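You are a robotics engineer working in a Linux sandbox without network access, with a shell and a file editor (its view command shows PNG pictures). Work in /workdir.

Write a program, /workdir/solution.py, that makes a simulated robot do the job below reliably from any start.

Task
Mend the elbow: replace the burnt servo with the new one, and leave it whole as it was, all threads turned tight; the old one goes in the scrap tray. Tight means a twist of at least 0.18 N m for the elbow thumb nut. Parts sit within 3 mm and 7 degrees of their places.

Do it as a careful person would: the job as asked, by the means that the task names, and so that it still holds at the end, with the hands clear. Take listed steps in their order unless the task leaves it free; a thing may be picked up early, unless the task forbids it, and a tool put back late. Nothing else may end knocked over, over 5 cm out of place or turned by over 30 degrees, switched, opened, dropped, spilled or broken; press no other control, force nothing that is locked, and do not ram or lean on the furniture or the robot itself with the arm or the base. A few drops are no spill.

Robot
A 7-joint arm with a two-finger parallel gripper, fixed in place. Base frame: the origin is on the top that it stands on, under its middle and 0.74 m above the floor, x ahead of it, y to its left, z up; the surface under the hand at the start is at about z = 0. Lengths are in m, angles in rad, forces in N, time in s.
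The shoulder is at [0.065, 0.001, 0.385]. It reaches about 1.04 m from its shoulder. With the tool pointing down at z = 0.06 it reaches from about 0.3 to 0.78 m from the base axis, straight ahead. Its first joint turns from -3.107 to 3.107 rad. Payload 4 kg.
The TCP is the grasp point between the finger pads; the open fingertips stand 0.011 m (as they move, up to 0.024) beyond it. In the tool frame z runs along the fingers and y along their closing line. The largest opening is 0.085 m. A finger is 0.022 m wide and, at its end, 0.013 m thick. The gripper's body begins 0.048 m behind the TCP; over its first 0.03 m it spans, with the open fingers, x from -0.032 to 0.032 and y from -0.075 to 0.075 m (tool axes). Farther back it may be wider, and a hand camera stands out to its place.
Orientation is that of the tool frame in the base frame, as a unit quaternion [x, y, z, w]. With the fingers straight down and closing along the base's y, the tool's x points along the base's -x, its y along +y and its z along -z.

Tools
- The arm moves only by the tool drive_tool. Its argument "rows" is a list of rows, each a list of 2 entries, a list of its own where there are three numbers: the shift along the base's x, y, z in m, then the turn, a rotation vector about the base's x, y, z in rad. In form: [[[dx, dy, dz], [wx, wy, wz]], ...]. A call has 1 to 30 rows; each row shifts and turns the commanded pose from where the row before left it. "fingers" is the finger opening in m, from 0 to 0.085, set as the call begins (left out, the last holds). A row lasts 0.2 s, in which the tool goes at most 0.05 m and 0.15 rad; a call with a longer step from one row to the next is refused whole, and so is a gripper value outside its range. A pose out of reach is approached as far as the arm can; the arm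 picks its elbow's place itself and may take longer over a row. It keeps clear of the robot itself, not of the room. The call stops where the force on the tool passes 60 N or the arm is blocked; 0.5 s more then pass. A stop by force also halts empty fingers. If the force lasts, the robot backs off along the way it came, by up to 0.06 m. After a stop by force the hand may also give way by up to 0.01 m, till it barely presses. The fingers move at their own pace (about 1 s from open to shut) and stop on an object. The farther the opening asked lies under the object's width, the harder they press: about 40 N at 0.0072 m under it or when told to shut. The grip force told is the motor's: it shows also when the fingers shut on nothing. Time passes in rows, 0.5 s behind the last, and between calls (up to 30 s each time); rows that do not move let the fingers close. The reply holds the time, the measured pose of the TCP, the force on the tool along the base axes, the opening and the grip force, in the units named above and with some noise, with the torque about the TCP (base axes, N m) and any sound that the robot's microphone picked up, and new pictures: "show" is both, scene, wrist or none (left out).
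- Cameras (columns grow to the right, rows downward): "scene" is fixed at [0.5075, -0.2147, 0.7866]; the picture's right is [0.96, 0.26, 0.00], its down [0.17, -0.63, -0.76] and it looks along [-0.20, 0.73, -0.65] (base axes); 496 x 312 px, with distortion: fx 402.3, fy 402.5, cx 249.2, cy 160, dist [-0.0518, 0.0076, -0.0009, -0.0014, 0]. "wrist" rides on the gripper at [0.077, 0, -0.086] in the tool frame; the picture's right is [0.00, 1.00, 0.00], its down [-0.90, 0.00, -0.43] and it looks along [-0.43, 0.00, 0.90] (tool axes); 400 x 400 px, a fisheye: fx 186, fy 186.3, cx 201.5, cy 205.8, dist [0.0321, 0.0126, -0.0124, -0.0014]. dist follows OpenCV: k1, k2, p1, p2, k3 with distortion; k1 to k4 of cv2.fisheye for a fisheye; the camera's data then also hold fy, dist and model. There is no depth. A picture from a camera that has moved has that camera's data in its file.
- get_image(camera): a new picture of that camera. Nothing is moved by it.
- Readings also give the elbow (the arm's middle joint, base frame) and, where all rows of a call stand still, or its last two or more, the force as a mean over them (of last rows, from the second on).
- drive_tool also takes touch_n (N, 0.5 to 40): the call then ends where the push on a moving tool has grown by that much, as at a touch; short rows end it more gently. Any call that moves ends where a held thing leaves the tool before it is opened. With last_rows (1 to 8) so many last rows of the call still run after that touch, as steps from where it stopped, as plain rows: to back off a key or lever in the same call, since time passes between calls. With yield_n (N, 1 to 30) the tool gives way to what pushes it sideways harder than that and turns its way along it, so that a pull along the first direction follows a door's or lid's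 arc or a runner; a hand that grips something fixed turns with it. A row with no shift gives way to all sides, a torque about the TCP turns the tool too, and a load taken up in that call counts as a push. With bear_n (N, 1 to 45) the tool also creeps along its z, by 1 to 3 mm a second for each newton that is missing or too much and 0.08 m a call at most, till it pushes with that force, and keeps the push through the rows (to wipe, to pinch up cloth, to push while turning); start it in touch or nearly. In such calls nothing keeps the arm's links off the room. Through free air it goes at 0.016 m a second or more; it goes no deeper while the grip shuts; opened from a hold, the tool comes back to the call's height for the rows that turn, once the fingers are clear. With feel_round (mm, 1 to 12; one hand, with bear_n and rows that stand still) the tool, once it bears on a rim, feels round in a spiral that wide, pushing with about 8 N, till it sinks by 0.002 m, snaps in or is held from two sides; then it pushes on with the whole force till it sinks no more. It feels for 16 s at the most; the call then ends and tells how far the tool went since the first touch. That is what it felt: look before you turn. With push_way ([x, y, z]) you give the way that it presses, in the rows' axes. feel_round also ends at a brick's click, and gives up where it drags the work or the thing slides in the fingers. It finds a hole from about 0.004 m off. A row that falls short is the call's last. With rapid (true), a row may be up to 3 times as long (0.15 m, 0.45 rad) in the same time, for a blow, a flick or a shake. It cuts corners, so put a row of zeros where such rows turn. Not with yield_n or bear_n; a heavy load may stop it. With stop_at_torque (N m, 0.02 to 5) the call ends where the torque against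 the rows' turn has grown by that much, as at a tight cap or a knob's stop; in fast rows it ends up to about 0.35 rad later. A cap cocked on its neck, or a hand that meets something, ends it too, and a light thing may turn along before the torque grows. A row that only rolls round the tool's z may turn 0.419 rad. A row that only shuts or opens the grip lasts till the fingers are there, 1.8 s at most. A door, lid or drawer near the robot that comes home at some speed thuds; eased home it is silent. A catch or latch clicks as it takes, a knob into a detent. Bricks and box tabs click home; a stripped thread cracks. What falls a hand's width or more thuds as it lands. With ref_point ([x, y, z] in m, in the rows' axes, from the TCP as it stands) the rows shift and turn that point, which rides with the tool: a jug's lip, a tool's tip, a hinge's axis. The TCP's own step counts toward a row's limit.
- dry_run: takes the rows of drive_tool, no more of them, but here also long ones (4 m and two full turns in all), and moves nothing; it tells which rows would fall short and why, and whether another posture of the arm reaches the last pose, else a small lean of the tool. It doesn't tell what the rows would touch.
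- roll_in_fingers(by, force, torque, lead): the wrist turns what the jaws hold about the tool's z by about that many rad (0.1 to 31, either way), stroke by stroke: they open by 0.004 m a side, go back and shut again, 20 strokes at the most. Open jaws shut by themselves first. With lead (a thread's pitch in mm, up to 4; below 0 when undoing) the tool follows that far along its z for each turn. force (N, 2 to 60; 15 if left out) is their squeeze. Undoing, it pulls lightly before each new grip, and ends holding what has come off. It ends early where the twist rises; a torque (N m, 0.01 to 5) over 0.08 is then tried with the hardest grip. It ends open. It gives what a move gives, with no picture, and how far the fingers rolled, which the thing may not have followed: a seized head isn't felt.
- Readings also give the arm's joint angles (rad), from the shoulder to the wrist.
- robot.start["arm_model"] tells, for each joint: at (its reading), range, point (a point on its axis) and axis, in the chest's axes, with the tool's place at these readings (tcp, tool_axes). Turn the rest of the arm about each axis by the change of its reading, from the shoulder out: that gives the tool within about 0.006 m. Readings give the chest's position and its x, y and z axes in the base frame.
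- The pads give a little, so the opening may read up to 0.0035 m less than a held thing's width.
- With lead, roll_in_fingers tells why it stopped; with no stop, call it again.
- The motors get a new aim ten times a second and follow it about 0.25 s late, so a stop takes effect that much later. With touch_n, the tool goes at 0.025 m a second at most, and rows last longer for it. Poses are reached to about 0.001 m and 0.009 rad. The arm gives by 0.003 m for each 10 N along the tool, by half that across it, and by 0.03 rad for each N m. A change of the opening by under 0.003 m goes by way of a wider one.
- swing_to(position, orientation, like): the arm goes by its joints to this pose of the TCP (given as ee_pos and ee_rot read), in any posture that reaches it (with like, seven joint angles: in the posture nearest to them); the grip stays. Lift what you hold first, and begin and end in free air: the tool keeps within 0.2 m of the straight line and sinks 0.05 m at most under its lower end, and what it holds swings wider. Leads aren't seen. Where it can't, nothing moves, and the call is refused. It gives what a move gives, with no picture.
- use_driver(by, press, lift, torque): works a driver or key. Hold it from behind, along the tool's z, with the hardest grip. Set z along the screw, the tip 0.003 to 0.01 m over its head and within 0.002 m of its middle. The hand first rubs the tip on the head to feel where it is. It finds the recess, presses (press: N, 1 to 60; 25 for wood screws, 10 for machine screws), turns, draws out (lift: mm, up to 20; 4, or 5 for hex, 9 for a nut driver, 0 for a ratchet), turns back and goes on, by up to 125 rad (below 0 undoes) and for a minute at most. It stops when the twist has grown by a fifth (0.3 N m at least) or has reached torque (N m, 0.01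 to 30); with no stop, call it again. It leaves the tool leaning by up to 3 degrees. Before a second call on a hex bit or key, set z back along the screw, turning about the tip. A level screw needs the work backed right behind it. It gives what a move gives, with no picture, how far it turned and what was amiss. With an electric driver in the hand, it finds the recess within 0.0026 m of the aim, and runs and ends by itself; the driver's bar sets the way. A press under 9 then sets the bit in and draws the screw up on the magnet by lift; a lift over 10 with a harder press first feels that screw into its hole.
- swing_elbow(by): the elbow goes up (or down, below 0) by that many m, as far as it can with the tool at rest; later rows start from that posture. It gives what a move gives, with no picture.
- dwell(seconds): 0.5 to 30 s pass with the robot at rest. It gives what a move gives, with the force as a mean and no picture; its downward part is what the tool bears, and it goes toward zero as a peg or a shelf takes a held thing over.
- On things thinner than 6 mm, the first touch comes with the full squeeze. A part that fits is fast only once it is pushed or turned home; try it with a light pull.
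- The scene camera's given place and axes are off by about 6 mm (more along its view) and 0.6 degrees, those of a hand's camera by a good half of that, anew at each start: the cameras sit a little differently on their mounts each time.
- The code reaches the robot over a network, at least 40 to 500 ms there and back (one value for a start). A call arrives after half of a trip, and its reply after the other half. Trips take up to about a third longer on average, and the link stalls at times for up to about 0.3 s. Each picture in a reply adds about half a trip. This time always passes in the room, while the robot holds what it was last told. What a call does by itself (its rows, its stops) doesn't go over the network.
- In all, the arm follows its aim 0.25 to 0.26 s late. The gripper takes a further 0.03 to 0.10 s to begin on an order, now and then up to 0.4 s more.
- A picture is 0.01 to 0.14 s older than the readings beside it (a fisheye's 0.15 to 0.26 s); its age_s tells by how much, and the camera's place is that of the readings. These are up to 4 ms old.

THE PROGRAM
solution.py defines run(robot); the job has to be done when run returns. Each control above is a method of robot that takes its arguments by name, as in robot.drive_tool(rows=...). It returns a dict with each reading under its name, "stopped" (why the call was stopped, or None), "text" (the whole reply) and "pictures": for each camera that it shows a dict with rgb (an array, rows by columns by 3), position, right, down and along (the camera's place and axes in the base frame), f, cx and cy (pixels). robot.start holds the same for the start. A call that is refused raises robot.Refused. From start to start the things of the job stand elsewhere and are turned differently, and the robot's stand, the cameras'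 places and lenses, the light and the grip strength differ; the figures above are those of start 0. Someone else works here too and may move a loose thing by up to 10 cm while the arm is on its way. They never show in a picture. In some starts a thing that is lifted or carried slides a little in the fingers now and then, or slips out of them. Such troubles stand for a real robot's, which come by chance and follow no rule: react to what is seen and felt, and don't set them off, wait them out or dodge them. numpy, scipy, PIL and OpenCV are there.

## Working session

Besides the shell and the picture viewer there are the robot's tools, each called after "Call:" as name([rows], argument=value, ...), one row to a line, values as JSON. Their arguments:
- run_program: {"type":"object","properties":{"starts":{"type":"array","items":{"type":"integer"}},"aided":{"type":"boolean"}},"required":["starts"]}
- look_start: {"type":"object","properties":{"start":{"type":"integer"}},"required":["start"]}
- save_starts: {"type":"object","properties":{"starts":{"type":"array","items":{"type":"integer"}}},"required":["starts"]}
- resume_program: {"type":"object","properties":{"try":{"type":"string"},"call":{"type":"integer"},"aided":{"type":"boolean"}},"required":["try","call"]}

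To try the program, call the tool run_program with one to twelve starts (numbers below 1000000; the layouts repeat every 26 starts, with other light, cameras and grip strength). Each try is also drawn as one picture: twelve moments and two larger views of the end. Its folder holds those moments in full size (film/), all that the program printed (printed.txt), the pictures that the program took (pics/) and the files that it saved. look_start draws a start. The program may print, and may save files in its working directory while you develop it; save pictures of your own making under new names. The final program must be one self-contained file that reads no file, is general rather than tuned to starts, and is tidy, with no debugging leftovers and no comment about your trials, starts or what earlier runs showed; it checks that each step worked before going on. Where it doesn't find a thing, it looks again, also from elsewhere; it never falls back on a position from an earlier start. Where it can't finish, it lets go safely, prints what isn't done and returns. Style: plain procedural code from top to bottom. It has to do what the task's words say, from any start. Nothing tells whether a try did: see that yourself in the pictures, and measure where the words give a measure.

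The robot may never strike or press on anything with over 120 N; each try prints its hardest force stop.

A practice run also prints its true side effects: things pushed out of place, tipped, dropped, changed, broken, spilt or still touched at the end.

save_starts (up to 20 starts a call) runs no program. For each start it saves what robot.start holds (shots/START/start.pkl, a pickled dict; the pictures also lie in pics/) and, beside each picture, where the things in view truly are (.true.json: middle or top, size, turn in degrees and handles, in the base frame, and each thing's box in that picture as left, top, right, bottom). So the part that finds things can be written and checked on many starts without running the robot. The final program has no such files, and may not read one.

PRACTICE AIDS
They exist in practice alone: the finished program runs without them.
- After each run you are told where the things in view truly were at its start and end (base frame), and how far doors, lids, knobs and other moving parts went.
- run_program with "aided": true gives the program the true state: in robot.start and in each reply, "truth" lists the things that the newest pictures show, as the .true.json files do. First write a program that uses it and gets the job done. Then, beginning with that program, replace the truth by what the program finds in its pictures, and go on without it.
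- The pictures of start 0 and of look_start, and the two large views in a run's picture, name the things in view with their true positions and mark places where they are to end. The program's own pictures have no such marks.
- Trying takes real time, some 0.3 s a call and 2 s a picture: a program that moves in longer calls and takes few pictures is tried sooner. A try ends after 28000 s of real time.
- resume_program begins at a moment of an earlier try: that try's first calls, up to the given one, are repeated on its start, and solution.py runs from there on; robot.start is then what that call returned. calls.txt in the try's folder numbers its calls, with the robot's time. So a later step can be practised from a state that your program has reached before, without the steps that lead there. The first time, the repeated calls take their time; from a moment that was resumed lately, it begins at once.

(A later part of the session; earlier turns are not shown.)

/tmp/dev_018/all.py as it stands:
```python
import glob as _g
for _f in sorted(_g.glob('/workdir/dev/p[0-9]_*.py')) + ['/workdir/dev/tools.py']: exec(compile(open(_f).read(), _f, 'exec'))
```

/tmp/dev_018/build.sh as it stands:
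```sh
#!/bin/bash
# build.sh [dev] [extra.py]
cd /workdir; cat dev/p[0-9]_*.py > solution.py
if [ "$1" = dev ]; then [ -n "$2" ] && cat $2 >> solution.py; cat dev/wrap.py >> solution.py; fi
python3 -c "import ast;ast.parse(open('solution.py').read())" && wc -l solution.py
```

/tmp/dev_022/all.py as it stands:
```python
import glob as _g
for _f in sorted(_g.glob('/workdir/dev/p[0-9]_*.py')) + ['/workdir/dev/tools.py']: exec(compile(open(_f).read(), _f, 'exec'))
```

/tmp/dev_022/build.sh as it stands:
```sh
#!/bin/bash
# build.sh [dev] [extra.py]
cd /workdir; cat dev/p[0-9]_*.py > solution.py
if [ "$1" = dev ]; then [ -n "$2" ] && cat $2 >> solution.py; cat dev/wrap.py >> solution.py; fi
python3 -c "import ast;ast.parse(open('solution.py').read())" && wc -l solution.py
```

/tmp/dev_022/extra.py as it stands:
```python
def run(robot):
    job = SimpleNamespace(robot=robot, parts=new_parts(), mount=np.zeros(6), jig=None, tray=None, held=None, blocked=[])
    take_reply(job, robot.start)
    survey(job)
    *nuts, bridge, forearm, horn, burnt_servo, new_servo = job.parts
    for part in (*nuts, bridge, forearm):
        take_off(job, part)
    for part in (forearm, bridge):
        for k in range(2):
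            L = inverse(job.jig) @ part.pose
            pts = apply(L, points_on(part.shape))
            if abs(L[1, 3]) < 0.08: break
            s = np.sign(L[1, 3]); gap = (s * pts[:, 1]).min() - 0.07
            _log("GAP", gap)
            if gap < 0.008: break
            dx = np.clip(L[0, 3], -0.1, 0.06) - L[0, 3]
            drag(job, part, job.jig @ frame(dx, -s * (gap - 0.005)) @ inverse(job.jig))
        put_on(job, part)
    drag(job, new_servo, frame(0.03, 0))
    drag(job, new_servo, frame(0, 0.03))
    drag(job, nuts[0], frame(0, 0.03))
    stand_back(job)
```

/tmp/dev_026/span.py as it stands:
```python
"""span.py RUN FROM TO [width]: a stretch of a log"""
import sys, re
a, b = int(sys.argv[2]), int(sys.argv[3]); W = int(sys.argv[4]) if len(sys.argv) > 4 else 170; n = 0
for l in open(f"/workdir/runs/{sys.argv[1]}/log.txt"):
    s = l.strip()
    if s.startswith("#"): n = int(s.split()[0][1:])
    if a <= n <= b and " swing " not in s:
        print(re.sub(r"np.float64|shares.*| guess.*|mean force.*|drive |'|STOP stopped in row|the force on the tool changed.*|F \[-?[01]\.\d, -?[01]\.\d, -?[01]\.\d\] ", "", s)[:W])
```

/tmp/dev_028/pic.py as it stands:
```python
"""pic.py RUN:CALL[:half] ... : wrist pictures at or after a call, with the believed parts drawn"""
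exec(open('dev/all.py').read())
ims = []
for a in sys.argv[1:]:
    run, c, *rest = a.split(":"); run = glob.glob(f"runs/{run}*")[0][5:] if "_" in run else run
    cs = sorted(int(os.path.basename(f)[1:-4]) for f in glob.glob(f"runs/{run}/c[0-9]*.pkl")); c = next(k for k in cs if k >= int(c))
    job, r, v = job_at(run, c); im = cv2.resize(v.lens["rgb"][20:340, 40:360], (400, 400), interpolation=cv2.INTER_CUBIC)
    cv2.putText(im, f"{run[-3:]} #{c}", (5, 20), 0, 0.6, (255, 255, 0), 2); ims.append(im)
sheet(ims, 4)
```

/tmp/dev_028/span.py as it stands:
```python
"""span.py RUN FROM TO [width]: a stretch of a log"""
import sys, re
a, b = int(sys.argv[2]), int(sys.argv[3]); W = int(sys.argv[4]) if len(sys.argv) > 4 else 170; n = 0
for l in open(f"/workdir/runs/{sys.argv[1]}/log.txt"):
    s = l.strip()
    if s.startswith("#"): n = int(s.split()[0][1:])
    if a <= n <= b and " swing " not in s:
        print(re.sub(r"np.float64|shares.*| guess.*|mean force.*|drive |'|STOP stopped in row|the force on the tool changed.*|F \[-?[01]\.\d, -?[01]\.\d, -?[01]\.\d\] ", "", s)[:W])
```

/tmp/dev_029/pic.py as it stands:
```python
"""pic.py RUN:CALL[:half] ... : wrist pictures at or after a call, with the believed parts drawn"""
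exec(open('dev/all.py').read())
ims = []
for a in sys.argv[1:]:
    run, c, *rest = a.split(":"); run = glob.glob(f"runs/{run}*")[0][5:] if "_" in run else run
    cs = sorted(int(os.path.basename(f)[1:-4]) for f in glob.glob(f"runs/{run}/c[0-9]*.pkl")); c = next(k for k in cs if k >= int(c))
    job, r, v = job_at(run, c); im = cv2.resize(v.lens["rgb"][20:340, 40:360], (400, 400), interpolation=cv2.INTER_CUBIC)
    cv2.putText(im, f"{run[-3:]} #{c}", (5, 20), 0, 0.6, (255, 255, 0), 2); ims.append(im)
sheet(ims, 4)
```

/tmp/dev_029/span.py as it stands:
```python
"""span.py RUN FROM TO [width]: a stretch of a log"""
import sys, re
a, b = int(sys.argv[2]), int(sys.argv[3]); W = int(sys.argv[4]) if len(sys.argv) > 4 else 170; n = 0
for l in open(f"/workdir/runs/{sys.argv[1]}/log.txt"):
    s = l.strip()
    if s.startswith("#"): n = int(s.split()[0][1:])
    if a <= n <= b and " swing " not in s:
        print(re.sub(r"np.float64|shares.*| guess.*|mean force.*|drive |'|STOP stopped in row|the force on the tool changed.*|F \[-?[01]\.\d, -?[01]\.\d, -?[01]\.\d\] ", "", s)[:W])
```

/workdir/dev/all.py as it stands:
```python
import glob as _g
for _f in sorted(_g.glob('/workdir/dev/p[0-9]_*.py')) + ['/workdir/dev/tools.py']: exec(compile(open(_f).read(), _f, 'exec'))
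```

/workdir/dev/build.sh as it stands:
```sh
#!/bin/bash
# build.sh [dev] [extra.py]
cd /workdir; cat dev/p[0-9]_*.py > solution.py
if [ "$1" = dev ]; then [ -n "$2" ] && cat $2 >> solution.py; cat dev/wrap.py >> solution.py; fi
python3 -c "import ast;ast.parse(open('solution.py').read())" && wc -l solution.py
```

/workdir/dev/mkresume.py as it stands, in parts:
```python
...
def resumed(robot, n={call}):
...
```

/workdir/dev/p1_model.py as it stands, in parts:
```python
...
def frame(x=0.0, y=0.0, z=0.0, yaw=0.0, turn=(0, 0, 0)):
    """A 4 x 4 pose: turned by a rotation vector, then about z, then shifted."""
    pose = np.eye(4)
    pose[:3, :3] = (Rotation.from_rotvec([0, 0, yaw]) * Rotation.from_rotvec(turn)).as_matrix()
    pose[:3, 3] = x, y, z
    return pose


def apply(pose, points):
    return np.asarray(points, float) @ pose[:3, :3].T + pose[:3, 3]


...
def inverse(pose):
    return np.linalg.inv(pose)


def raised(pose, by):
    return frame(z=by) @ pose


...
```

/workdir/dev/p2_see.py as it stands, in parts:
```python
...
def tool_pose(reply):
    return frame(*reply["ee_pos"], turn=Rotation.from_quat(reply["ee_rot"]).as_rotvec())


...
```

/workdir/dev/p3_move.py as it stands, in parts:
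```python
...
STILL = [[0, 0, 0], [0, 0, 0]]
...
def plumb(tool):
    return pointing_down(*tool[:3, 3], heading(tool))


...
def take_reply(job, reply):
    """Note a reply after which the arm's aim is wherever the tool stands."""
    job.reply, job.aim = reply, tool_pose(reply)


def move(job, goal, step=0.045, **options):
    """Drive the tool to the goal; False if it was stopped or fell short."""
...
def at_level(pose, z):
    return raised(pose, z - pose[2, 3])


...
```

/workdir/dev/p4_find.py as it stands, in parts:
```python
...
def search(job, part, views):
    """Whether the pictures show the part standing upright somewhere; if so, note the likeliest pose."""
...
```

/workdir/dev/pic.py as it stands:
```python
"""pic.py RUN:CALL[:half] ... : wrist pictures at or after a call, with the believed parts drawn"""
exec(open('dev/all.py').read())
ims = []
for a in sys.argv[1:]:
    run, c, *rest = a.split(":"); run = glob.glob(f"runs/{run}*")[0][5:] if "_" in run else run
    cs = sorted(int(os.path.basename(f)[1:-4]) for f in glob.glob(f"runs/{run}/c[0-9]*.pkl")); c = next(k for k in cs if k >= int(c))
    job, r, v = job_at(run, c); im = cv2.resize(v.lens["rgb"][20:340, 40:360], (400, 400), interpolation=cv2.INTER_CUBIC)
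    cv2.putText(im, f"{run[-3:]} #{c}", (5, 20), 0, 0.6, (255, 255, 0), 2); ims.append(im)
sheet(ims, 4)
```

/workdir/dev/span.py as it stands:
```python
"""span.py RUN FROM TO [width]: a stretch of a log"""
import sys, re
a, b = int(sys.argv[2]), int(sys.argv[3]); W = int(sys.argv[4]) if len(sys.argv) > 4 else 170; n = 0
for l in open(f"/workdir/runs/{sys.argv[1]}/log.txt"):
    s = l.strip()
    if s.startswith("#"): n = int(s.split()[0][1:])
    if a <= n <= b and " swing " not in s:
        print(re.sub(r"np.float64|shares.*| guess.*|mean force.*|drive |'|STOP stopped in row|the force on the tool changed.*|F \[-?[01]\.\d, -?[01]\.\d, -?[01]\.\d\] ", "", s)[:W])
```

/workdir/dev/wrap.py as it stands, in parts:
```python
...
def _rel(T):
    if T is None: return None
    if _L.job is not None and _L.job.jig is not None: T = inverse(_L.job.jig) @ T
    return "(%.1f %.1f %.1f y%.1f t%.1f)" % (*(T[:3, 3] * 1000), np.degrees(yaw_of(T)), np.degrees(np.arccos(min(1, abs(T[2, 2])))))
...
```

```bash
cd /workdir; python3 dev/span.py 033_start203 20 62 190
```

```text
#20 t43 1 {show: wrist} (-0.3 -50.1 180.3 y179.9 t0.1) w44.9 q7 0.09 el 0.73
< confirm front nut True (0.1 -50.0 93.9 y-0.0 t0.0) TRUE (-0.6 -49.9 94.5 y0.1 t0.0) tilt 0 
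#21 t46 15 {touch_n: 4} (-0.4 -49.8 119.6 y179.9 t0.2) w44.9 q7 0.12 el 0.70
#22 t47 1 {show: wrist} (-0.2 -49.9 120.3 y179.9 t0.1) w44.9 q7 0.12 el 0.70
< confirm front nut True (0.2 -50.1 94.0 y-0.0 t0.0) TRUE (-0.6 -49.9 94.5 y0.1 t0.0) tilt 0 
< confirm front nut True (0.2 -50.0 94.1 y-0.0 t0.1) TRUE (-0.6 -49.9 94.5 y0.1 t0.0) tilt 0 
#23 t125 roll_ 0 {by: -31, force: 25, torque: 0.6, lead: -1} (-1.1 -49.3 122.2 y39.2 t1.1) w41.2 q7 2.77 el 0.63  
#24 t195 roll_ 0 {by: -31, force: 25, torque: 0.6, lead: -1} (-0.6 -49.4 124.3 y39.7 t0.3) w41.2 q7 2.78 el 0.62  
#25 t246 roll_ 0 {by: -31, force: 25, torque: 0.6, lead: -1} (-1.1 -49.8 130.7 y39.5 t0.7) w27.7 q7 2.79 el 0.62 STOP it has come off its thread and is still held fingers rolled: -9.425 | st
#26 t247 1 {fingers: 0} (-1.2 -49.9 130.7 y39.5 t0.7) w27.7 q7 2.79 el 0.62  
#27 t248 1 {show: wrist} (-1.2 -49.9 130.7 y39.5 t0.7) w27.7 q7 2.79 el 0.62
< grasp True grip [ 0.5 -1.  24.6] [-0.2 -0.1] (-0.9 -50.7 106.1 y-140.3 t0.7)  
> put_down front nut
< free_spot front nut (-75.0 -120.0 0.0 y84.7 t0.0)
#29 t252 5 {touch_n: 15} (-1.3 -49.1 144.5 y39.5 t0.7) w27.7 q7 2.81 el 0.63
#30 t253 1  (-1.9 -50.1 146.3 y39.5 t0.7) w27.7 q7 2.81 el 0.63
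#31 t258 19  (-73.4 -120.4 145.6 y-95.2 t0.1) w27.7 q7 0.96 el 0.73
#32 t259 2  (-74.4 -119.9 89.5 y-95.1 t0.1) w27.7 q7 0.84 el 0.70
#33 t261 2 {touch_n: 4} (-73.6 -120.0 49.0 y-95.1 t0.1) w27.7 q7 0.78 el 0.66
#34 t262 1 {show: wrist} (-73.9 -119.9 49.0 y-95.1 t0.1) w27.7 q7 0.78 el 0.66
< watch True grip [ 0.4  0.7 24.6] [-0.4 -0. ] (-73.2 -119.6 24.4 y85.2 t0.3) TRUE (-73.3 -120.0 23.5 y-95.9 t0.0) tilt 1 
#35 t266 19 {touch_n: 2.5} (-75.0 -119.7 26.1 y-95.1 t0.1) w27.7 q7 0.75 el 0.64  14: 
#36 t267 1 {fingers: 0.0444} (-75.2 -119.7 26.0 y-95.1 t0.1) w44.6 q7 0.75 el 0.64  
#37 t268 5  (-74.9 -119.0 76.2 y-95.5 t0.5) w44.6 q7 0.80 el 0.68
#38 t269 1 {show: wrist} (-74.8 -119.0 75.8 y-95.5 t0.5) w44.6 q7 0.80 el 0.68
< confirm front nut True (-74.5 -120.5 -0.0 y84.7 t0.0) TRUE (-74.7 -120.0 0.5 y-95.9 t0.0) tilt 0 
> take_off back nut
> grasp back nut
#40 t271 1 {fingers: 0.0444} (-74.8 -119.0 75.8 y-95.5 t0.5) w44.6 q7 0.80 el 0.68  
#41 t273 3  (-75.7 -120.8 179.3 y-95.5 t0.6) w44.6 q7 1.00 el 0.74
#42 t276 12  (-0.1 50.4 179.1 y179.4 t0.4) w44.6 q7 -0.46 el 0.72
#43 t277 1 {show: wrist} (-0.2 50.1 178.9 y179.5 t0.4) w44.6 q7 -0.46 el 0.72
< confirm back nut True (0.1 49.9 94.2 y-0.0 t0.0) TRUE (-0.7 50.5 94.5 y0.1 t0.0) tilt 0 
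#44 t280 15 {touch_n: 4} (-0.0 50.5 121.8 y179.5 t0.4) w44.6 q7 -0.48 el 0.69
#45 t281 1 {show: wrist} (-0.0 50.5 122.3 y179.5 t0.4) w44.6 q7 -0.48 el 0.69
< confirm back nut True (0.2 50.0 94.4 y-0.0 t0.0) TRUE (-0.7 50.5 94.5 y0.1 t0.0) tilt 0 
< confirm back nut True (0.4 50.0 94.6 y-0.0 t0.1) TRUE (-0.7 50.5 94.5 y0.1 t0.0) tilt 0 
#46 t360 roll_ 0 {by: -31, force: 25, torque: 0.6, lead: -1} (-0.9 50.4 125.4 y49.1 t0.3) w41.4 q7 2.76 el 0.60  
#47 t431 roll_ 0 {by: -31, force: 25, torque: 0.6, lead: -1} (-1.0 50.8 127.9 y49.2 t0.7) w41.4 q7 2.75 el 0.61  
#48 t482 roll_ 0 {by: -31, force: 25, torque: 0.6, lead: -1} (-1.2 50.9 133.7 y49.7 t0.3) w27.4 q7 2.78 el 0.61 STOP it has come off its thread and is still held fingers rolled: -9.425 | str
#49 t483 1 {fingers: 0} (-1.2 50.8 133.7 y49.7 t0.3) w27.4 q7 2.78 el 0.61  
#50 t484 1 {show: wrist} (-1.2 50.8 133.7 y49.7 t0.3) w27.4 q7 2.78 el 0.61
< grasp True grip [ 0.5 -1.1 28. ] [-0.4  0.3] (-0.7 49.9 105.7 y-129.8 t0.3)  
> put_down back nut
< free_spot back nut (180.0 120.0 0.0 y140.2 t0.0)
#52 t489 5 {touch_n: 15} (-1.0 49.8 146.9 y49.5 t0.3) w27.4 q7 2.81 el 0.62
#53 t490 1  (-0.8 50.7 149.4 y49.7 t0.3) w27.4 q7 2.81 el 0.62
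#54 t493 13  (180.5 120.9 148.9 y-40.1 t0.5) w27.4 q7 1.75 el 0.56
#55 t494 2  (180.7 121.4 93.6 y-40.0 t0.7) w27.4 q7 1.73 el 0.54
#56 t496 3 {touch_n: 4} (181.2 119.1 51.6 y-40.0 t0.5) w27.4 q7 1.72 el 0.51
#57 t497 1 {show: wrist} (181.3 118.5 52.1 y-40.0 t0.5) w27.4 q7 1.72 el 0.51
< watch True grip [-1.6 -0.1 29.4] [-0.9  0.3] (182.7 117.4 22.7 y141.3 t0.5) TRUE (181.6 118.6 23.5 y-39.9 t0.0) tilt 1 
#58 t502 18 {touch_n: 2.5} (179.5 121.9 29.0 y-40.6 t1.1) w27.4 q7 1.68 el 0.49  16: 
#59 t502 1 {fingers: 0.0444} (179.1 121.1 28.9 y-40.6 t1.1) w44.5 q7 1.68 el 0.50  
#60 t504 5  (177.6 121.4 78.8 y-40.4 t1.1) w44.5 q7 1.69 el 0.53
#61 t505 1 {show: wrist} (177.6 121.5 78.5 y-40.6 t1.0) w44.5 q7 1.69 el 0.53
< confirm back nut True (180.3 121.0 0.0 y140.2 t0.0) TRUE (180.2 121.5 0.5 y-40.9 t0.0) tilt 0 
> take_off bridge
> grasp bridge
```

```bash
cd /workdir; python3 dev/odd.py 033_start19 170 | grep -v "out of reach" | cut -c1-175 | head -120
```

```text
===== 033_start193
> scrap burnt servo
    #139 < confirm burnt servo False (380.5 40.5 4.0 y6.8 t0.1) TRUE (374.3 39.1 4.2 y4.5 t0.1) tilt 0 shares [0.22]
    #139 < search burnt servo False (380.5 40.5 4.0 y6.8 t0.1) TRUE (374.3 39.1 4.2 y4.5 t0.1) tilt 0 shares [0.38, 0.39]
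> put_on new servo
    #149 < insert False (-130.7 101.4 -0.1 y-105.2 t0.1)
    #149 > put_down new servo
     #171 t725 drive 3  (180.7 200.1 162.3 y-150.8 t0.1) F [-0.9, -0.3, 0.5] w0.1 q7 -0.07 el 0.56 STOP stopped in row 3: the held thing left the tool; the commanded pose is
    #171 < insert False (180.1 200.5 120.2 y-60.9 t0.0)
    #171 > put_down new servo
    #171 > note_loss new servo
    #172 > find new servo
    #186 < find new servo None (12.9 121.3 12.9 y112.0 t87.8) TRUE (35.6 125.5 11.8 y-44.5 t0.1) tilt 90 shares [0.62, 0.62, 0.49, 0.49, 0.6, 0.58, 0.72, 0.72, 0.4, 0.4, 0.36,
    #197 > put_down new servo
     #200 t800 drive 4  (35.3 122.8 198.7 y105.1 t12.3) F [0.0, -0.3, -0.2] w0.0 q7 -1.20 el 0.70 STOP stopped in row 4: the held thing left the tool; the commanded pose is
    #200 > note_loss new servo
    #201 > find new servo
    #213 < find new servo None (-40.8 150.2 -1.0 y-177.6 t0.1) TRUE (-40.3 149.6 -0.3 y-177.5 t0.1) tilt 0 shares [0.49, 0.48, 0.56, 0.56, 0.43, 0.44, 0.45, 0.45, 0.32, 0.32, 
    #213 < grasp False grip [-0.2 22.5 15.2] [  0.6 -57.3] (-53.4 112.9 117.7 y179.2 t89.4)  shares [0.49] 0.63
    #224 < insert False (-41.4 150.7 -0.7 y-178.2 t0.3)
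    #224 > put_down new servo
    #266 < insert True (-10.6 -1.7 20.4 y0.1 t0.2)
> put_on back nut
    #378 < watch False grip [-0.1 -1.1 23.4] [-0.1  0.1] (0.1 50.1 118.9 y105.2 t0.3) TRUE (1.5 49.7 119.4 y-89.5 t0.1) tilt 0 shares [0.73] 0.77
    #378 < insert False (0.1 50.1 118.9 y105.2 t0.3)
    #378 > put_down back nut
    #418 < insert True (-0.1 50.2 100.2 y105.0 t0.2)
> check_tray burnt servo
    #425 > find_tray
===== 033_start194
> put_on back nut
    #300 < insert True (0.4 50.4 100.3 y30.1 t0.0)
> check_tray burnt servo
    #307 > find_tray
===== 033_start195
> check_tray burnt servo
    #287 > find_tray
===== 033_start196
> put_on forearm
     #198 t845 drive 1 {'touch_n': 4} (49.2 0.1 124.8 y-0.1 t0.7) F [-0.1, -0.1, 0.2] w0.0 q7 0.03 el 0.56 STOP stopped in row 1: the held thing left the tool; the commanded p
    #198 < insert False (48.9 0.8 99.5 y0.0 t0.5)
    #198 > put_down forearm
    #198 > note_loss forearm
    #200 > find forearm
    #203 < confirm forearm False (48.9 0.8 99.5 y0.0 t0.5) TRUE (71.4 5.1 86.9 y179.8 t0.1) tilt 11 shares [0.2]
    #210 < find forearm None (55.7 5.5 75.8 y-5.9 t9.8) TRUE (71.4 5.1 86.9 y179.8 t0.1) tilt 11 shares [0.64, 0.65, 0.57, 0.52, 0.27, 0.33, 0.32, 0.26, 0.91, 0.67, 0.62, 0.87
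    #218 > put_down forearm
    #229 < grasp False grip [-19.6  -1.1  21.6] [-1.8 10. ] (186.7 34.1 55.3 y-96.2 t0.4)  shares [0.79] 0
> check_tray burnt servo
    #329 > find_tray
===== 033_start197
> put_on new servo
    #169 < insert True (-13.6 0.4 22.3 y-0.1 t0.3)
> check_tray burnt servo
    #298 > find_tray
===== 033_start198
> take_off forearm
     #95 t578 drive 4  (58.4 -141.1 144.9 y179.5 t0.5) F [0.2, 0.7, -0.2] w2.8 q7 0.36 el 0.69  heard: thud
     #96 t579 drive 2  (57.7 -141.1 144.1 y179.5 t0.4) F [-0.4, -0.3, -1.0] w0.0 q7 0.35 el 0.68 STOP stopped in row 1: the held thing left the tool; the commanded pose is
    #96 > note_loss forearm
    #98 > find forearm
    #109 < find forearm None (55.4 -102.8 -0.5 y-0.2 t0.1) TRUE (55.9 -103.4 -0.0 y0.4 t0.1) tilt 0 shares [0.85, 0.67, 0.64, 0.87, 0.29, 0.29, 0.29, 0.26, 0.89, 0.72, 0.66, 0
> scrap burnt servo
     #143 t681 drive 24  (89.3 18.3 139.6 y-146.2 t0.6) F [0.1, -0.4, -0.2] w0.0 q7 0.44 el 0.67 STOP stopped in row 10: the held thing left the tool; the commanded pose is
    #143 > note_loss burnt servo
    #145 > find burnt servo
    #158 < find burnt servo None (47.7 -27.6 25.6 y25.3 t88.2) TRUE (50.6 -49.7 24.0 y-44.6 t0.1) tilt 90 shares [0.37, 0.38, 0.31, 0.31, 0.5, 0.5, 0.56, 0.57, 0.33, 0.33, 0.3
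> check_tray burnt servo
    #326 > find_tray
===== 033_start199
> scrap burnt servo
    #139 < confirm burnt servo False (363.5 122.2 4.0 y153.1 t0.1) TRUE (358.8 123.3 3.6 y152.2 t0.1) tilt 0 shares [0.41]
> put_on horn
    #177 < watch False grip [-0.9 -0.  23.7] [0.2 0.2] (-1.1 -2.1 79.2 y-0.2 t0.3) TRUE (-1.2 -1.2 78.0 y0.2 t0.1) tilt 0 shares [0.36] 0.73
    #177 < insert False (-1.1 -2.1 79.2 y-0.2 t0.3)
    #177 > put_down horn
> put_on front nut
    #261 < insert False (-78.1 -120.5 0.2 y78.3 t0.1)
    #261 > put_down front nut
> put_on back nut
    #339 < insert True (0.0 49.9 100.6 y104.7 t0.3)
> check_tray burnt servo
    #346 > find_tray
```

```bash
cd /workdir; python3 dev/odd.py 033_start20 170 | grep -v "out of reach" | cut -c1-175 | awk '/=====/{n=0} {n++; if (n<22) print}'
```

```text
===== 033_start200
> put_on back nut
    #289 < insert True (-0.4 50.5 100.4 y135.0 t0.1)
> check_tray burnt servo
    #296 > find_tray
===== 033_start201
> take_off bridge
     #73 t548 drive 3 {'touch_n': 4} (59.5 159.1 82.0 y135.1 t0.8) F [0.3, -0.2, 0.3] w0.2 q7 -0.65 el 0.67 STOP stopped in row 2: the held thing left the tool; the commanded 
    #73 > note_loss bridge
    #75 > find bridge
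    #89 < find bridge None (117.9 213.6 0.1 y28.3 t0.1) TRUE (117.3 212.4 4.9 y-44.9 t0.1) tilt 180 shares [0.91, 0.91, 0.94, 0.94, 0.36, 0.36, 0.39, 0.39, 0.59, 0.59, 0.64, 0
> put_on new servo
    #155 < confirm new servo False (-356.8 -94.6 0.0 y-159.0 t0.1) TRUE (-318.1 -46.8 0.4 y-156.9 t0.1) tilt 0 shares [0.03]
    #155 < search new servo True (-317.2 -46.0 0.0 y-157.1 t0.1) TRUE (-318.1 -46.8 0.4 y-156.9 t0.1) tilt 0 shares [0.84, 0.82, 0.56, 0.56]
    #156 < grasp False grip [ 0.  0. 42.] [-0. -0.] (-357.5 -92.5 121.3 y-158.8 t0.4)  shares [0.84] 0.82
> put_on forearm
    #233 < insert True (49.5 -0.0 70.8 y0.1 t0.1)
> put_on front nut
    #298 < insert True (-0.9 -49.4 99.3 y149.8 t0.1)
> check_tray burnt servo
    #336 > find_tray
===== 033_start202
> scrap burnt servo
    #139 < confirm burnt servo False (385.4 48.4 4.0 y7.4 t0.1) TRUE (376.5 48.1 4.5 y6.1 t0.1) tilt 0 shares [0.41]
> put_on new servo
     #152 t682 drive 14  (-13.0 0.1 94.6 y91.1 t0.4) F [0.1, 0.7, 0.1] w0.0 q7 -0.66 el 0.68 STOP stopped in row 14: the held thing left the tool; the commanded pose is
    #152 < insert False (-12.6 -0.3 52.6 y0.7 t0.1)
    #152 > put_down new servo
    #152 > note_loss new servo
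    #154 > find new servo
    #157 < confirm new servo False (-12.6 -0.3 52.6 y0.7 t0.1) TRUE (-81.5 4.3 21.8 y-1.9 t0.1) tilt 0 shares [0.52]
    #166 < find new servo None (-81.1 4.3 21.0 y-2.1 t0.1) TRUE (-81.5 4.3 21.8 y-1.9 t0.1) tilt 0 shares [0.63, 0.64, 0.69, 0.69, 0.3, 0.32, 0.37, 0.37, 0.32, 0.35, 0.36, 0.3
> check_tray burnt servo
    #314 > find_tray
===== 033_start203
> put_on front nut
    #271 < insert True (-1.2 -49.9 98.8 y0.3 t0.2)
     #272 t893 roll_ 0 {'by': 31, 'force': 15, 'torque': 0.25, 'lead': 1} (-2.3 -48.5 126.7 y150.1 t0.2) F [0.8, 0.2, -0.3] w0.1 q7 -0.50 el 0.71 STOP the grip shut on nothing
     #273 t895 roll_ 0 {'by': 31, 'force': 15, 'torque': 0.25, 'lead': 1} (-2.3 -48.5 126.7 y150.1 t0.2) F [0.3, 0.2, 0.2] w0.1 q7 -0.50 el 0.71 STOP the jaws are shut, and ho
     #274 t897 roll_ 0 {'by': 31, 'force': 15, 'torque': 0.25, 'lead': 1} (-2.3 -48.5 126.7 y150.1 t0.2) F [0.4, -0.1, -0.2] w0.1 q7 -0.50 el 0.71 STOP the jaws are shut, and 
     #275 t899 roll_ 0 {'by': 31, 'force': 15, 'torque': 0.25, 'lead': 1} (-2.3 -48.5 126.7 y150.1 t0.2) F [-0.2, -0.7, 0.0] w0.1 q7 -0.50 el 0.71 STOP the jaws are shut, and 
    #278 < confirm front nut False (-2.7 -48.8 98.3 y-30.0 t0.3) TRUE (180.2 121.5 0.5 y-40.9 t0.0) tilt 0 shares [0.22]
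    #278 < confirm front nut False (-2.7 -48.8 98.3 y-30.0 t0.3) TRUE (180.2 121.5 0.5 y-40.9 t0.0) tilt 0 shares [0.1]
    #278 > find front nut
    #281 < confirm front nut False (-2.7 -48.8 98.3 y-30.0 t0.3) TRUE (180.2 121.5 0.5 y-40.9 t0.0) tilt 0 shares [0.16]
    #301 < confirm front nut False (-2.7 -48.8 98.3 y-30.0 t0.3) TRUE (180.2 121.5 0.5 y-40.9 t0.0) tilt 0 shares [0.29]
    #313 < confirm front nut False (-2.7 -48.8 98.3 y-30.0 t0.3) TRUE (180.2 121.5 0.5 y-40.9 t0.0) tilt 0 shares [0.24]
    #340 < confirm front nut False (-2.7 -48.8 98.3 y-30.0 t0.3) TRUE (180.2 121.5 0.5 y-40.9 t0.0) tilt 0 shares [0.43]
    #343 < confirm front nut False (-2.7 -48.8 98.3 y-30.0 t0.3) TRUE (180.2 121.5 0.5 y-40.9 t0.0) tilt 0 shares [0.25]
    #346 < confirm front nut False (-2.7 -48.8 98.3 y-30.0 t0.3) TRUE (180.2 121.5 0.5 y-40.9 t0.0) tilt 0 shares [0.27]
    #364 < confirm front nut False (-2.7 -48.8 98.3 y-30.0 t0.3) TRUE (180.2 121.5 0.5 y-40.9 t0.0) tilt 0 shares [0.59]
    #366 < confirm front nut False (-2.7 -48.8 98.3 y-30.0 t0.3) TRUE (180.2 121.5 0.5 y-40.9 t0.0) tilt 0 shares [0.26]
    #392 < confirm front nut False (-2.7 -48.8 98.3 y-30.0 t0.3) TRUE (180.2 121.5 0.5 y-40.9 t0.0) tilt 0 shares [0.27]
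    #394 < confirm front nut False (-2.7 -48.8 98.3 y-30.0 t0.3) TRUE (180.2 121.5 0.5 y-40.9 t0.0) tilt 0 shares [0.4]
    #409 < confirm front nut False (-2.7 -48.8 98.3 y-30.0 t0.3) TRUE (180.2 121.5 0.5 y-40.9 t0.0) tilt 0 shares [0.34]
===== 033_start204
> take_off bridge
    #77 < watch False grip [-1.4  0.3 30.3] [ 0.3 -0.3] (239.1 0.9 19.0 y44.7 t0.2) TRUE (238.7 1.4 19.6 y45.4 t0.1) tilt 1 shares [0.72] 0.89
> check_tray burnt servo
    #290 > find_tray
```

```bash
cd /workdir; python3 dev/span.py 033_start203 244 273 210; echo; python3 dev/span.py 033_start194 280 301 210
```

```text
#244 t829 12  (0.3 -48.8 147.7 y-179.5 t0.3) w27.4 q7 -0.08 el 0.72
#245 t830 1 {touch_n: 4} (-0.2 -48.2 141.8 y-179.3 t0.3) w27.4 q7 -0.08 el 0.72
#246 t830 1 {show: wrist} (-0.2 -48.5 141.6 y-179.4 t0.3) w27.4 q7 -0.08 el 0.72
< watch True grip [-0.3  0.8 28.8] [ 0.1 -0.2] (-0.4 -49.2 112.8 y0.3 t0.1) TRUE (0.8 -48.5 114.5 y-179.9 t0.0) tilt 0 
#247 t832 2 {touch_n: 4} (-0.3 -49.5 139.0 y-179.4 t0.3) w27.4 q7 -0.07 el 0.71
#248 t834 2 {touch_n: 4} (-0.2 -48.8 134.1 y-179.4 t0.3) w27.4 q7 -0.08 el 0.71
#249 t836 17 {touch_n: 4} (0.5 -49.9 129.3 y-179.4 t0.3) w27.4 q7 -0.07 el 0.71  7: 
#250 t837 12 {touch_n: 8} (0.7 -49.9 129.3 y-179.4 t0.3) w27.4 q7 -0.07 el 0.71  6: 
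#251 t839 3 {touch_n: 4} (-0.0 -46.4 129.3 y-179.3 t0.3) w27.4 q7 -0.08 el 0.71
#252 t841 7 {touch_n: 4} (-0.7 -50.0 128.6 y-179.5 t0.5) F [-2.7, -0.3, 0.0] w27.4 q7 -0.07 el 0.71  7: 
#253 t842 2 {touch_n: 4} (-0.7 -49.7 128.4 y-179.5 t0.1) F [-3.4, -1.8, -0.1] w27.4 q7 -0.08 el 0.71
#254 t844 5 {touch_n: 15} (2.3 -50.4 144.5 y-179.5 t0.4) w27.4 q7 -0.08 el 0.71
#255 t844 1 {show: wrist} (2.3 -50.4 144.3 y-179.5 t0.4) w27.4 q7 -0.08 el 0.71
< watch True grip [-0.2  0.6 28.3] [ 0.1 -0.1] (2.3 -51.1 116.0 y0.2 t0.3) TRUE (2.2 -49.9 117.5 y-179.9 t0.0) tilt 1 
#256 t846 2 {touch_n: 4} (3.2 -49.6 138.2 y-180.0 t0.4) w27.4 q7 -0.09 el 0.71
#257 t847 2 {touch_n: 4} (1.6 -49.3 134.2 y-180.0 t0.4) w27.4 q7 -0.09 el 0.71
#258 t850 17 {touch_n: 4} (1.5 -49.4 129.4 y-180.0 t0.4) w27.4 q7 -0.09 el 0.71  7: 
#259 t851 13 {touch_n: 8} (1.5 -49.9 129.4 y-180.0 t0.4) w27.4 q7 -0.09 el 0.71  6: 
#260 t853 3 {touch_n: 4} (1.0 -46.5 129.2 y-180.0 t0.4) w27.4 q7 -0.10 el 0.71
#261 t855 7 {touch_n: 4} (1.5 -52.8 129.2 y-180.0 t0.4) w27.4 q7 -0.08 el 0.71
#262 t856 3 {touch_n: 4} (2.2 -49.4 129.5 y-180.0 t0.4) w27.4 q7 -0.09 el 0.71
#263 t858 5 {touch_n: 15} (1.5 -49.6 142.3 y-180.0 t0.4) w27.4 q7 -0.09 el 0.71
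#264 t858 1 {show: wrist} (1.5 -49.7 142.0 y-180.0 t0.4) w27.4 q7 -0.09 el 0.71
< watch True grip [-0.2  0.5 28.4] [ 0.2 -0.1] (1.5 -50.2 113.6 y-0.2 t0.2) TRUE (1.5 -49.2 115.5 y179.1 t0.0) tilt 1 
#265 t860 2 {touch_n: 4} (-1.1 -49.4 138.5 y-179.5 t0.4) w27.4 q7 -0.09 el 0.71
#266 t861 2 {touch_n: 4} (-0.9 -49.3 135.0 y-179.5 t0.4) w27.4 q7 -0.09 el 0.71
#267 t864 18 {touch_n: 4} (-1.2 -49.4 127.2 y-179.5 t0.4) w27.4 q7 -0.09 el 0.71  11: 
#268 t866 10 {touch_n: 8} (-1.2 -49.4 127.2 y-179.5 t0.4) w27.4 q7 -0.09 el 0.71  5: 
#269 t867 4 {touch_n: 4} (-1.2 -49.4 127.2 y-179.5 t0.4) w27.4 q7 -0.09 el 0.71  4: 
#270 t868 4 {touch_n: 4} (-1.2 -49.4 127.2 y-179.5 t0.4) w27.4 q7 -0.09 el 0.71  4: 
#271 t869 1 {touch_n: 4} (-1.2 -49.4 127.2 y-179.5 t0.4) F [0.6, 1.0, -2.7] w27.4 q7 -0.09 el 0.71  
< insert True (-1.2 -49.9 98.8 y0.3 t0.2)
#272 t893 roll_ 0 {by: 31, force: 15, torque: 0.25, lead: 1} (-2.3 -48.5 126.7 y150.1 t0.2) w0.1 q7 -0.50 el 0.71 STOP the grip shut on nothing 
#273 t895 roll_ 0 {by: 31, force: 15, torque: 0.25, lead: 1} (-2.3 -48.5 126.7 y150.1 t0.2) w0.1 q7 -0.50 el 0.71 STOP the jaws are shut, and hold nothing 

#280 t1061 3 {touch_n: 4} (0.7 50.2 126.8 y165.6 t0.2) F [0.8, -3.5, 0.6] w26.3 q7 0.03 el 0.70
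#281 t1062 5 {touch_n: 4} (0.7 50.2 126.8 y165.7 t0.2) w26.3 q7 0.04 el 0.70
#282 t1063 2 {touch_n: 4} (0.7 50.2 126.8 y165.7 t0.2) w26.3 q7 0.04 el 0.70
#283 t1065 5 {touch_n: 15} (1.6 50.5 141.6 y165.7 t0.2) w26.3 q7 0.04 el 0.70
#284 t1066 1 {show: wrist} (1.5 50.3 141.2 y165.7 t0.2) w26.3 q7 0.04 el 0.70
< watch True grip [-0.5  0.  26.5] [-0.1  0.3] (0.9 50.5 114.7 y30.1 t0.4) TRUE (-0.3 50.7 114.5 y-149.2 t0.0) tilt 0 
#285 t1067 2 {touch_n: 4} (1.2 50.2 135.7 y165.2 t0.6) w26.3 q7 0.02 el 0.71
#286 t1068 2 {touch_n: 4} (1.2 48.5 132.4 y165.2 t0.7) w26.3 q7 0.02 el 0.70
#287 t1070 17 {touch_n: 4} (1.9 49.5 129.1 y165.2 t0.6) w26.3 q7 0.02 el 0.70  8: 
#288 t1072 14 {touch_n: 8} (1.4 50.0 128.8 y165.2 t0.7) w26.5 q7 0.02 el 0.70  5: 
#289 t1073 4 {touch_n: 4} (2.4 52.6 129.0 y165.2 t0.7) w26.5 q7 0.01 el 0.70
#290 t1075 6 {touch_n: 4} (0.8 45.4 129.1 y165.2 t0.6) F [-0.4, 0.5, 2.2] w26.5 q7 0.03 el 0.70
#291 t1076 4 {touch_n: 4} (1.4 50.0 127.8 y165.2 t0.6) w26.5 q7 0.02 el 0.70
#292 t1078 5 {touch_n: 15} (0.9 49.5 141.2 y165.2 t0.6) w26.5 q7 0.02 el 0.71
#293 t1079 1 {show: wrist} (1.1 49.4 141.9 y165.2 t0.7) w26.5 q7 0.02 el 0.71
< watch True grip [-0.5 -0.  26.7] [-0.1  0.3] (0.6 49.3 115.2 y29.7 t0.4) TRUE (-0.3 49.3 115.5 y-150.2 t0.0) tilt 0 
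#294 t1080 2 {touch_n: 4} (-0.7 50.4 136.5 y165.8 t0.6) w26.5 q7 0.03 el 0.70
#295 t1081 2 {touch_n: 4} (-1.0 50.4 132.8 y165.8 t0.6) w26.5 q7 0.03 el 0.70
#296 t1083 18 {touch_n: 4} (0.9 50.5 129.1 y165.8 t0.6) w26.5 q7 0.03 el 0.70  6: 
#297 t1085 14 {touch_n: 8} (1.1 50.5 127.0 y165.7 t0.5) F [3.4, 0.3, -0.8] w26.5 q7 0.02 el 0.70  8: 
#298 t1087 3 {touch_n: 4} (1.0 50.4 127.0 y165.7 t0.5) w26.5 q7 0.02 el 0.70  3: 
#299 t1088 3 {touch_n: 4} (1.0 50.4 127.0 y165.7 t0.5) F [2.9, 0.0, -1.1] w26.5 q7 0.02 el 0.70  2: 
#300 t1089 1 {touch_n: 4} (1.0 50.4 127.0 y165.7 t0.4) w26.5 q7 0.03 el 0.70  1: 
< insert True (0.4 50.4 100.3 y30.1 t0.0)
#301 t1152 roll_ 0 {by: 31, force: 15, torque: 0.25, lead: 1} (-0.6 50.3 124.1 y-54.9 t0.4) w40.7 q7 -2.95 el 0.64  
```

```bash
cd /workdir; grep -E "^ *#27[2-8] " runs/033_start203/log.txt | cut -c1-420; ls runs/033_start203 | grep -v pkl; sed -n 268,274p runs/033_start203/calls.txt | cut -c1-200; python3 dev/pic.py 033_start203:246 033_start203:264 033_start203:276 033_start203:281
```

```text
  #272 t893 roll_ 0 {'by': 31, 'force': 15, 'torque': 0.25, 'lead': 1} (-2.3 -48.5 126.7 y150.1 t0.2) F [0.8, 0.2, -0.3] w0.1 q7 -0.50 el 0.71 STOP the grip shut on nothing mean force: [-0.19, 0.19, 0.14] | heard: thud, thud, thud | fingers rolled: 3.665 | strokes: 2
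  #273 t895 roll_ 0 {'by': 31, 'force': 15, 'torque': 0.25, 'lead': 1} (-2.3 -48.5 126.7 y150.1 t0.2) F [0.3, 0.2, 0.2] w0.1 q7 -0.50 el 0.71 STOP the jaws are shut, and hold nothing mean force: [-0.21, 0.06, -0.11] | fingers rolled: 0.0 | strokes: 0
  #274 t897 roll_ 0 {'by': 31, 'force': 15, 'torque': 0.25, 'lead': 1} (-2.3 -48.5 126.7 y150.1 t0.2) F [0.4, -0.1, -0.2] w0.1 q7 -0.50 el 0.71 STOP the jaws are shut, and hold nothing mean force: [0.04, -0.06, 0.06] | fingers rolled: 0.0 | strokes: 0
  #275 t899 roll_ 0 {'by': 31, 'force': 15, 'torque': 0.25, 'lead': 1} (-2.3 -48.5 126.7 y150.1 t0.2) F [-0.2, -0.7, 0.0] w0.1 q7 -0.50 el 0.71 STOP the jaws are shut, and hold nothing mean force: [-0.17, 0.01, -0.15] | fingers rolled: 0.0 | strokes: 0
  #276 t900 drive 1 {'fingers': 0.0444} (-2.3 -48.5 126.7 y150.1 t0.2) F [0.4, 0.8, 0.1] w44.2 q7 -0.50 el 0.71  mean force: [0.08, 0.2, -0.13]
  #277 t902 drive 5  (-2.1 -48.4 176.8 y150.1 t0.2) F [-0.6, 0.4, -0.1] w44.2 q7 -0.52 el 0.73  
  #278 t903 drive 1 {'show': 'wrist'} (-1.9 -48.5 176.8 y150.1 t0.2) F [0.0, 0.3, -0.8] w44.2 q7 -0.52 el 0.74  
calls.txt
film
film.png
log.txt
pics
printed.txt
solution.py
268 865.5 s drive_tool
269 867.1 s drive_tool
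270 868.5 s drive_tool
271 869.3 s drive_tool
272 892.7 s roll_in_fingers
273 894.8 s roll_in_fingers
274 896.9 s roll_in_fingers
```

View /workdir/pics/t.png

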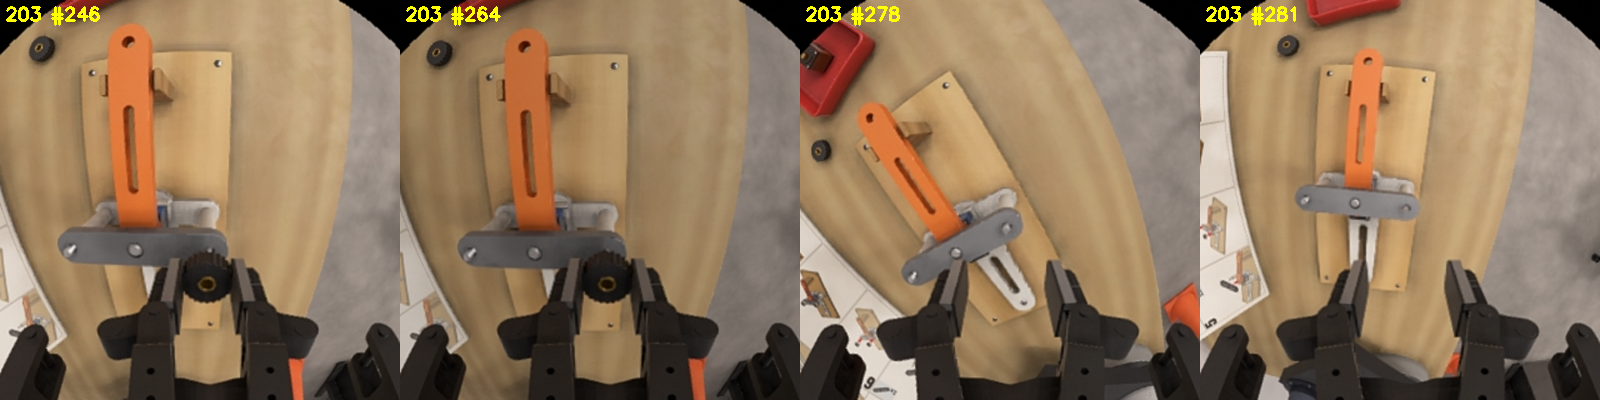

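```bash
cd /workdir; python3 - <<'EOF'
import glob,re
for d in sorted(glob.glob("runs/033*")+glob.glob("runs/026*")):
    L=open(d+"/log.txt").read().split("\n"); out=[]
    for i,l in enumerate(L):
        if "< insert True" in l and "roll_" in L[i+1]:
            prev=L[i-1]; q=re.search(r"q7 (\S+)",prev)[1]; p=re.search(r"\((\S+) (\S+) (\S+) y",prev).groups(); s=f"q7 {q} z {p[2]}:"; j=i+1; tot=0
            while "roll_" in L[j]:
                m=re.search(r"rolled: (\S+) \| strokes: (\d+)",L[j]); z=re.search(r"\((\S+) (\S+) (\S+) y",L[j])[3]
                s+=f" {float(m[1]):.1f}/{m[2]}" if m else " ?"; j+=1
            print(d[-3:], s, "z",z)
EOF
grep -h "roll_ " runs/033_start195/log.txt | tail -4 | cut -c1-520
```

```text
105 q7 -0.18 z 126.0: 16.2/6 15.5/6 5.8/4 0.0/2 z 122.0
105 q7 -0.01 z 127.2: 16.4/6 15.7/6 5.6/4 0.0/2 z 123.0
123 q7 -0.00 z 126.8: 16.2/6 15.7/6 5.6/4 0.0/2 z 121.3
123 q7 0.36 z 127.3: 16.4/6 15.7/6 5.6/4 0.0/2 z 123.2
130 q7 -0.16 z 126.4: 16.2/6 12.6/5 9.6/6 0.0/2 z 123.1
130 q7 -0.19 z 124.3: 16.2/6 15.7/6 5.7/4 0.2/2 z 117.7
133 q7 -0.05 z 125.9: 16.1/6 15.7/6 5.6/4 0.0/2 z 121.2
133 q7 -0.06 z 126.3: 16.2/6 15.7/6 5.6/4 0.3/2 z 122.0
140 q7 0.07 z 125.8: 15.9/6 15.7/6 5.8/4 0.0/2 z 121.3
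140 q7 0.19 z 126.7: 16.2/6 15.7/6 5.6/4 0.0/2 z 120.3
144 q7 -0.08 z 126.6: 15.2/6 15.7/6 6.9/5 0.0/2 z 121.7
144 q7 0.09 z 125.4: 15.4/6 15.7/6 6.9/5 0.0/2 z 123.6
193 q7 -0.24 z 126.4: 16.2/6 15.7/6 5.6/4 0.0/2 z 123.7
193 q7 -0.18 z 126.6: 16.2/6 15.7/6 5.6/4 0.0/2 z 123.5
194 q7 -0.02 z 127.1: 16.2/6 15.5/6 5.6/4 0.6/2 z 123.3
194 q7 0.03 z 127.0: 16.4/6 12.6/5 8.8/5 0.0/2 z 121.4
195 q7 -0.14 z 125.5: 16.2/6 12.6/5 8.8/5 0.0/2 z 121.8
195 q7 -0.23 z 127.2: 16.2/6 15.7/6 5.7/4 0.0/2 z 122.1
196 q7 -0.05 z 126.6: 15.4/6 15.7/6 7.0/5 0.0/2 z 121.2
196 q7 0.09 z 125.0: 15.4/6 12.6/5 10.1/6 0.0/2 z 121.0
197 q7 0.04 z 126.3: 16.1/6 15.7/6 5.6/4 0.0/2 z 122.6
197 q7 0.12 z 127.3: 16.4/6 15.7/6 5.6/4 0.0/2 z 122.9
198 q7 0.51 z 126.7: 16.4/6 12.6/5 8.9/5 0.0/2 z 120.6
198 q7 -0.21 z 126.6: 16.2/6 12.6/5 8.9/5 0.0/2 z 122.3
199 q7 0.36 z 127.0: 16.2/6 15.5/6 5.6/4 0.3/2 z 123.1
199 q7 -0.09 z 125.9: 16.1/6 15.7/6 5.6/4 0.0/2 z 119.1
200 q7 -0.05 z 126.1: 15.4/6 15.7/6 6.9/5 0.2/2 z 120.1
200 q7 0.08 z 127.1: 15.4/6 12.6/5 10.1/6 0.0/2 z 124.2
201 q7 0.26 z 126.6: 16.4/6 15.5/6 5.6/4 0.0/2 z 122.6
201 q7 0.42 z 128.2: 16.6/6 15.5/6 5.6/4 0.5/2 z 123.5
202 q7 -0.18 z 126.3: 16.2/6 15.7/6 5.6/4 0.0/2 z 122.5
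202 q7 0.03 z 127.0: 16.2/6 15.7/6 5.9/4 0.0/2 z 121.5
203 q7 -0.09 z 127.2: 3.7/2 0.0/0 0.0/0 0.0/0 z 126.7
204 q7 -0.04 z 126.4: 16.2/6 15.7/6 5.6/4 0.0/2 z 122.1
204 q7 0.05 z 126.3: 16.2/6 15.7/6 5.6/4 0.0/2 z 120.3
  #281 t1122 roll_ 0 {'by': 31, 'force': 15, 'torque': 0.25, 'lead': 1} (0.3 49.7 124.4 y-15.7 t0.4) F [-0.3, 0.4, -0.2] w41.0 q7 -3.00 el 0.66  mean force: [0.14, -0.11, 0.25] | fingers rolled: 16.232 | strokes: 6
  #282 t1195 roll_ 0 {'by': 31, 'force': 15, 'torque': 0.25, 'lead': 1} (0.3 49.7 122.4 y-16.2 t0.6) F [0.3, 0.1, 0.8] w41.0 q7 -2.99 el 0.66  mean force: [-0.14, 0.08, 0.0] | fingers rolled: 15.708 | strokes: 6
  #283 t1235 roll_ 0 {'by': 31, 'force': 15, 'torque': 0.25, 'lead': 1} (0.7 50.0 122.3 y42.3 t0.9) F [0.4, 1.0, 0.4] w41.0 q7 -2.17 el 0.68 STOP the twist at the wrist rose to the torque asked for mean force: [0.13, 0.05, -0.23] | fingers rolled: 5.725 | strokes: 4
  #284 t1246 roll_ 0 {'by': 1, 'force': 15, 'torque': 0.33, 'lead': 1} (0.7 49.9 122.1 y41.0 t0.9) F [0.9, 0.0, 0.1] w41.0 q7 -2.18 el 0.68 STOP the twist at the wrist rose to the torque asked for mean force: [-0.09, -0.2, 0.27] | fingers rolled: 0.017 | strokes: 2
```

```bash
cd /workdir; cat dev/mkresume.py | cut -c1-200; cat > /tmp/body.py <<'EOF'
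def nut_at(job):
    job.reply = r = job.robot.drive_tool(rows=[STILL] * 2, show="wrist")
    ts = [t for t in r["truth"] if "nut" in t["name"]]
    t = min(ts, key=lambda t: np.linalg.norm(np.array(t["centre"]) - r["ee_pos"]), default=None)
    return "%s F%s nut %s" % (_rel(tool_pose(r)), r["contact_force"], t and (np.round((apply(inverse(job.jig), t["centre"]) - [0, 0, 0.0075]) * 1000, 1).tolist(), t["tilt"]))
def spin(job, by, **k):
    take_reply(job, job.robot.drive_tool(rows=[[[0, 0, 0], [0, 0, by / 10]]] * 10, **k))
    return job.reply["stopped"], job.reply["text"].split("\n")[-1][:80]
def run(robot):
    job = resumed(robot); job.held = None
    home = frame(*apply(job.jig, [-0.0008, -0.0498, 0.138])) @ frame(*-job.aim[:3, 3]) @ plumb(job.aim)
    for ox, oy in ((0, 0), (-0.6, 0.6), (0, 2.5), (0.8, 0), (2, 0), (-1, -1), (0, -2), (0, 0)):
        base = home.copy(); base[:3, 3] += job.jig[:3, :3] @ [ox / 1000, oy / 1000, 0]
        move(job, base, step=0.003); move(job, base, step=0.003)
        for force in (4, 8): move(job, raised(base, -0.018), step=0.001, touch_n=force)
        print("==", ox, oy, nut_at(job))
        s = spin(job, -2.0, bear_n=5); print("   turned", s[0], _rel(job.aim), job.reply["contact_force"], job.reply["wrist_torque"])
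        free = move(job, raised(job.aim, 0.006), step=0.001, touch_n=8); print("   pulled", free, job.reply["contact_force"], nut_at(job))
        if not free:
            spin(job, 2.0, bear_n=1); spin(job, 1.5, bear_n=1)
        for k in range(3):
            if move(job, at_level(job.aim, home[2, 3]), step=0.002, touch_n=12): break
            print("   stuck", job.reply["contact_force"]); spin(job, 0.5)
EOF
python3 dev/mkresume.py 033_start203 264 /tmp/body.py
```

```text
"""mkresume.py RUN CALL body.py -> dev/extra.py : state of RUN at picture CALL, embedded, + body (defines run)"""
import sys, pickle, zlib, base64
import numpy as np
run, call, body = sys.argv[1], int(sys.argv[2]), sys.argv[3]
sv = pickle.load(open(f"/workdir/runs/{sys.argv[4] if len(sys.argv) > 4 else run}/survey.pkl", "rb"))
st = pickle.load(open(f"/workdir/runs/{run}/c{call:03d}.pkl", "rb"))["_state"]
st.update(margin=sv["margin"].astype(np.float16), unknown=sv["unknown"].astype(np.float16))
blob = base64.b64encode(zlib.compress(pickle.dumps(st))).decode()
open("/workdir/dev/extra.py", "w").write(f'''
_BLOB = "{blob}"
def resumed(robot, n={call}):
    import pickle, zlib, base64
    st = pickle.loads(zlib.decompress(base64.b64decode(_BLOB)))
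    job = SimpleNamespace(robot=robot, parts=new_parts(), mount=st["mount"], jig=st["jig"], tray=st["tray"], held=None, blocked=[], tried=[], grip=st["grip"],
                          margin=st["margin"].astype(float), unknown=st["unknown"].astype(float).round(3))
    for p in job.parts:
        p.pose = st["poses"][p.name]
        if p.name == st["held"]: job.held = p
    take_reply(job, robot.start)
    job.width = st.get("width") or robot.start["gripper_width"]
    _L.job, _L.n = job, n
    return job
''' + open(body).read())
```

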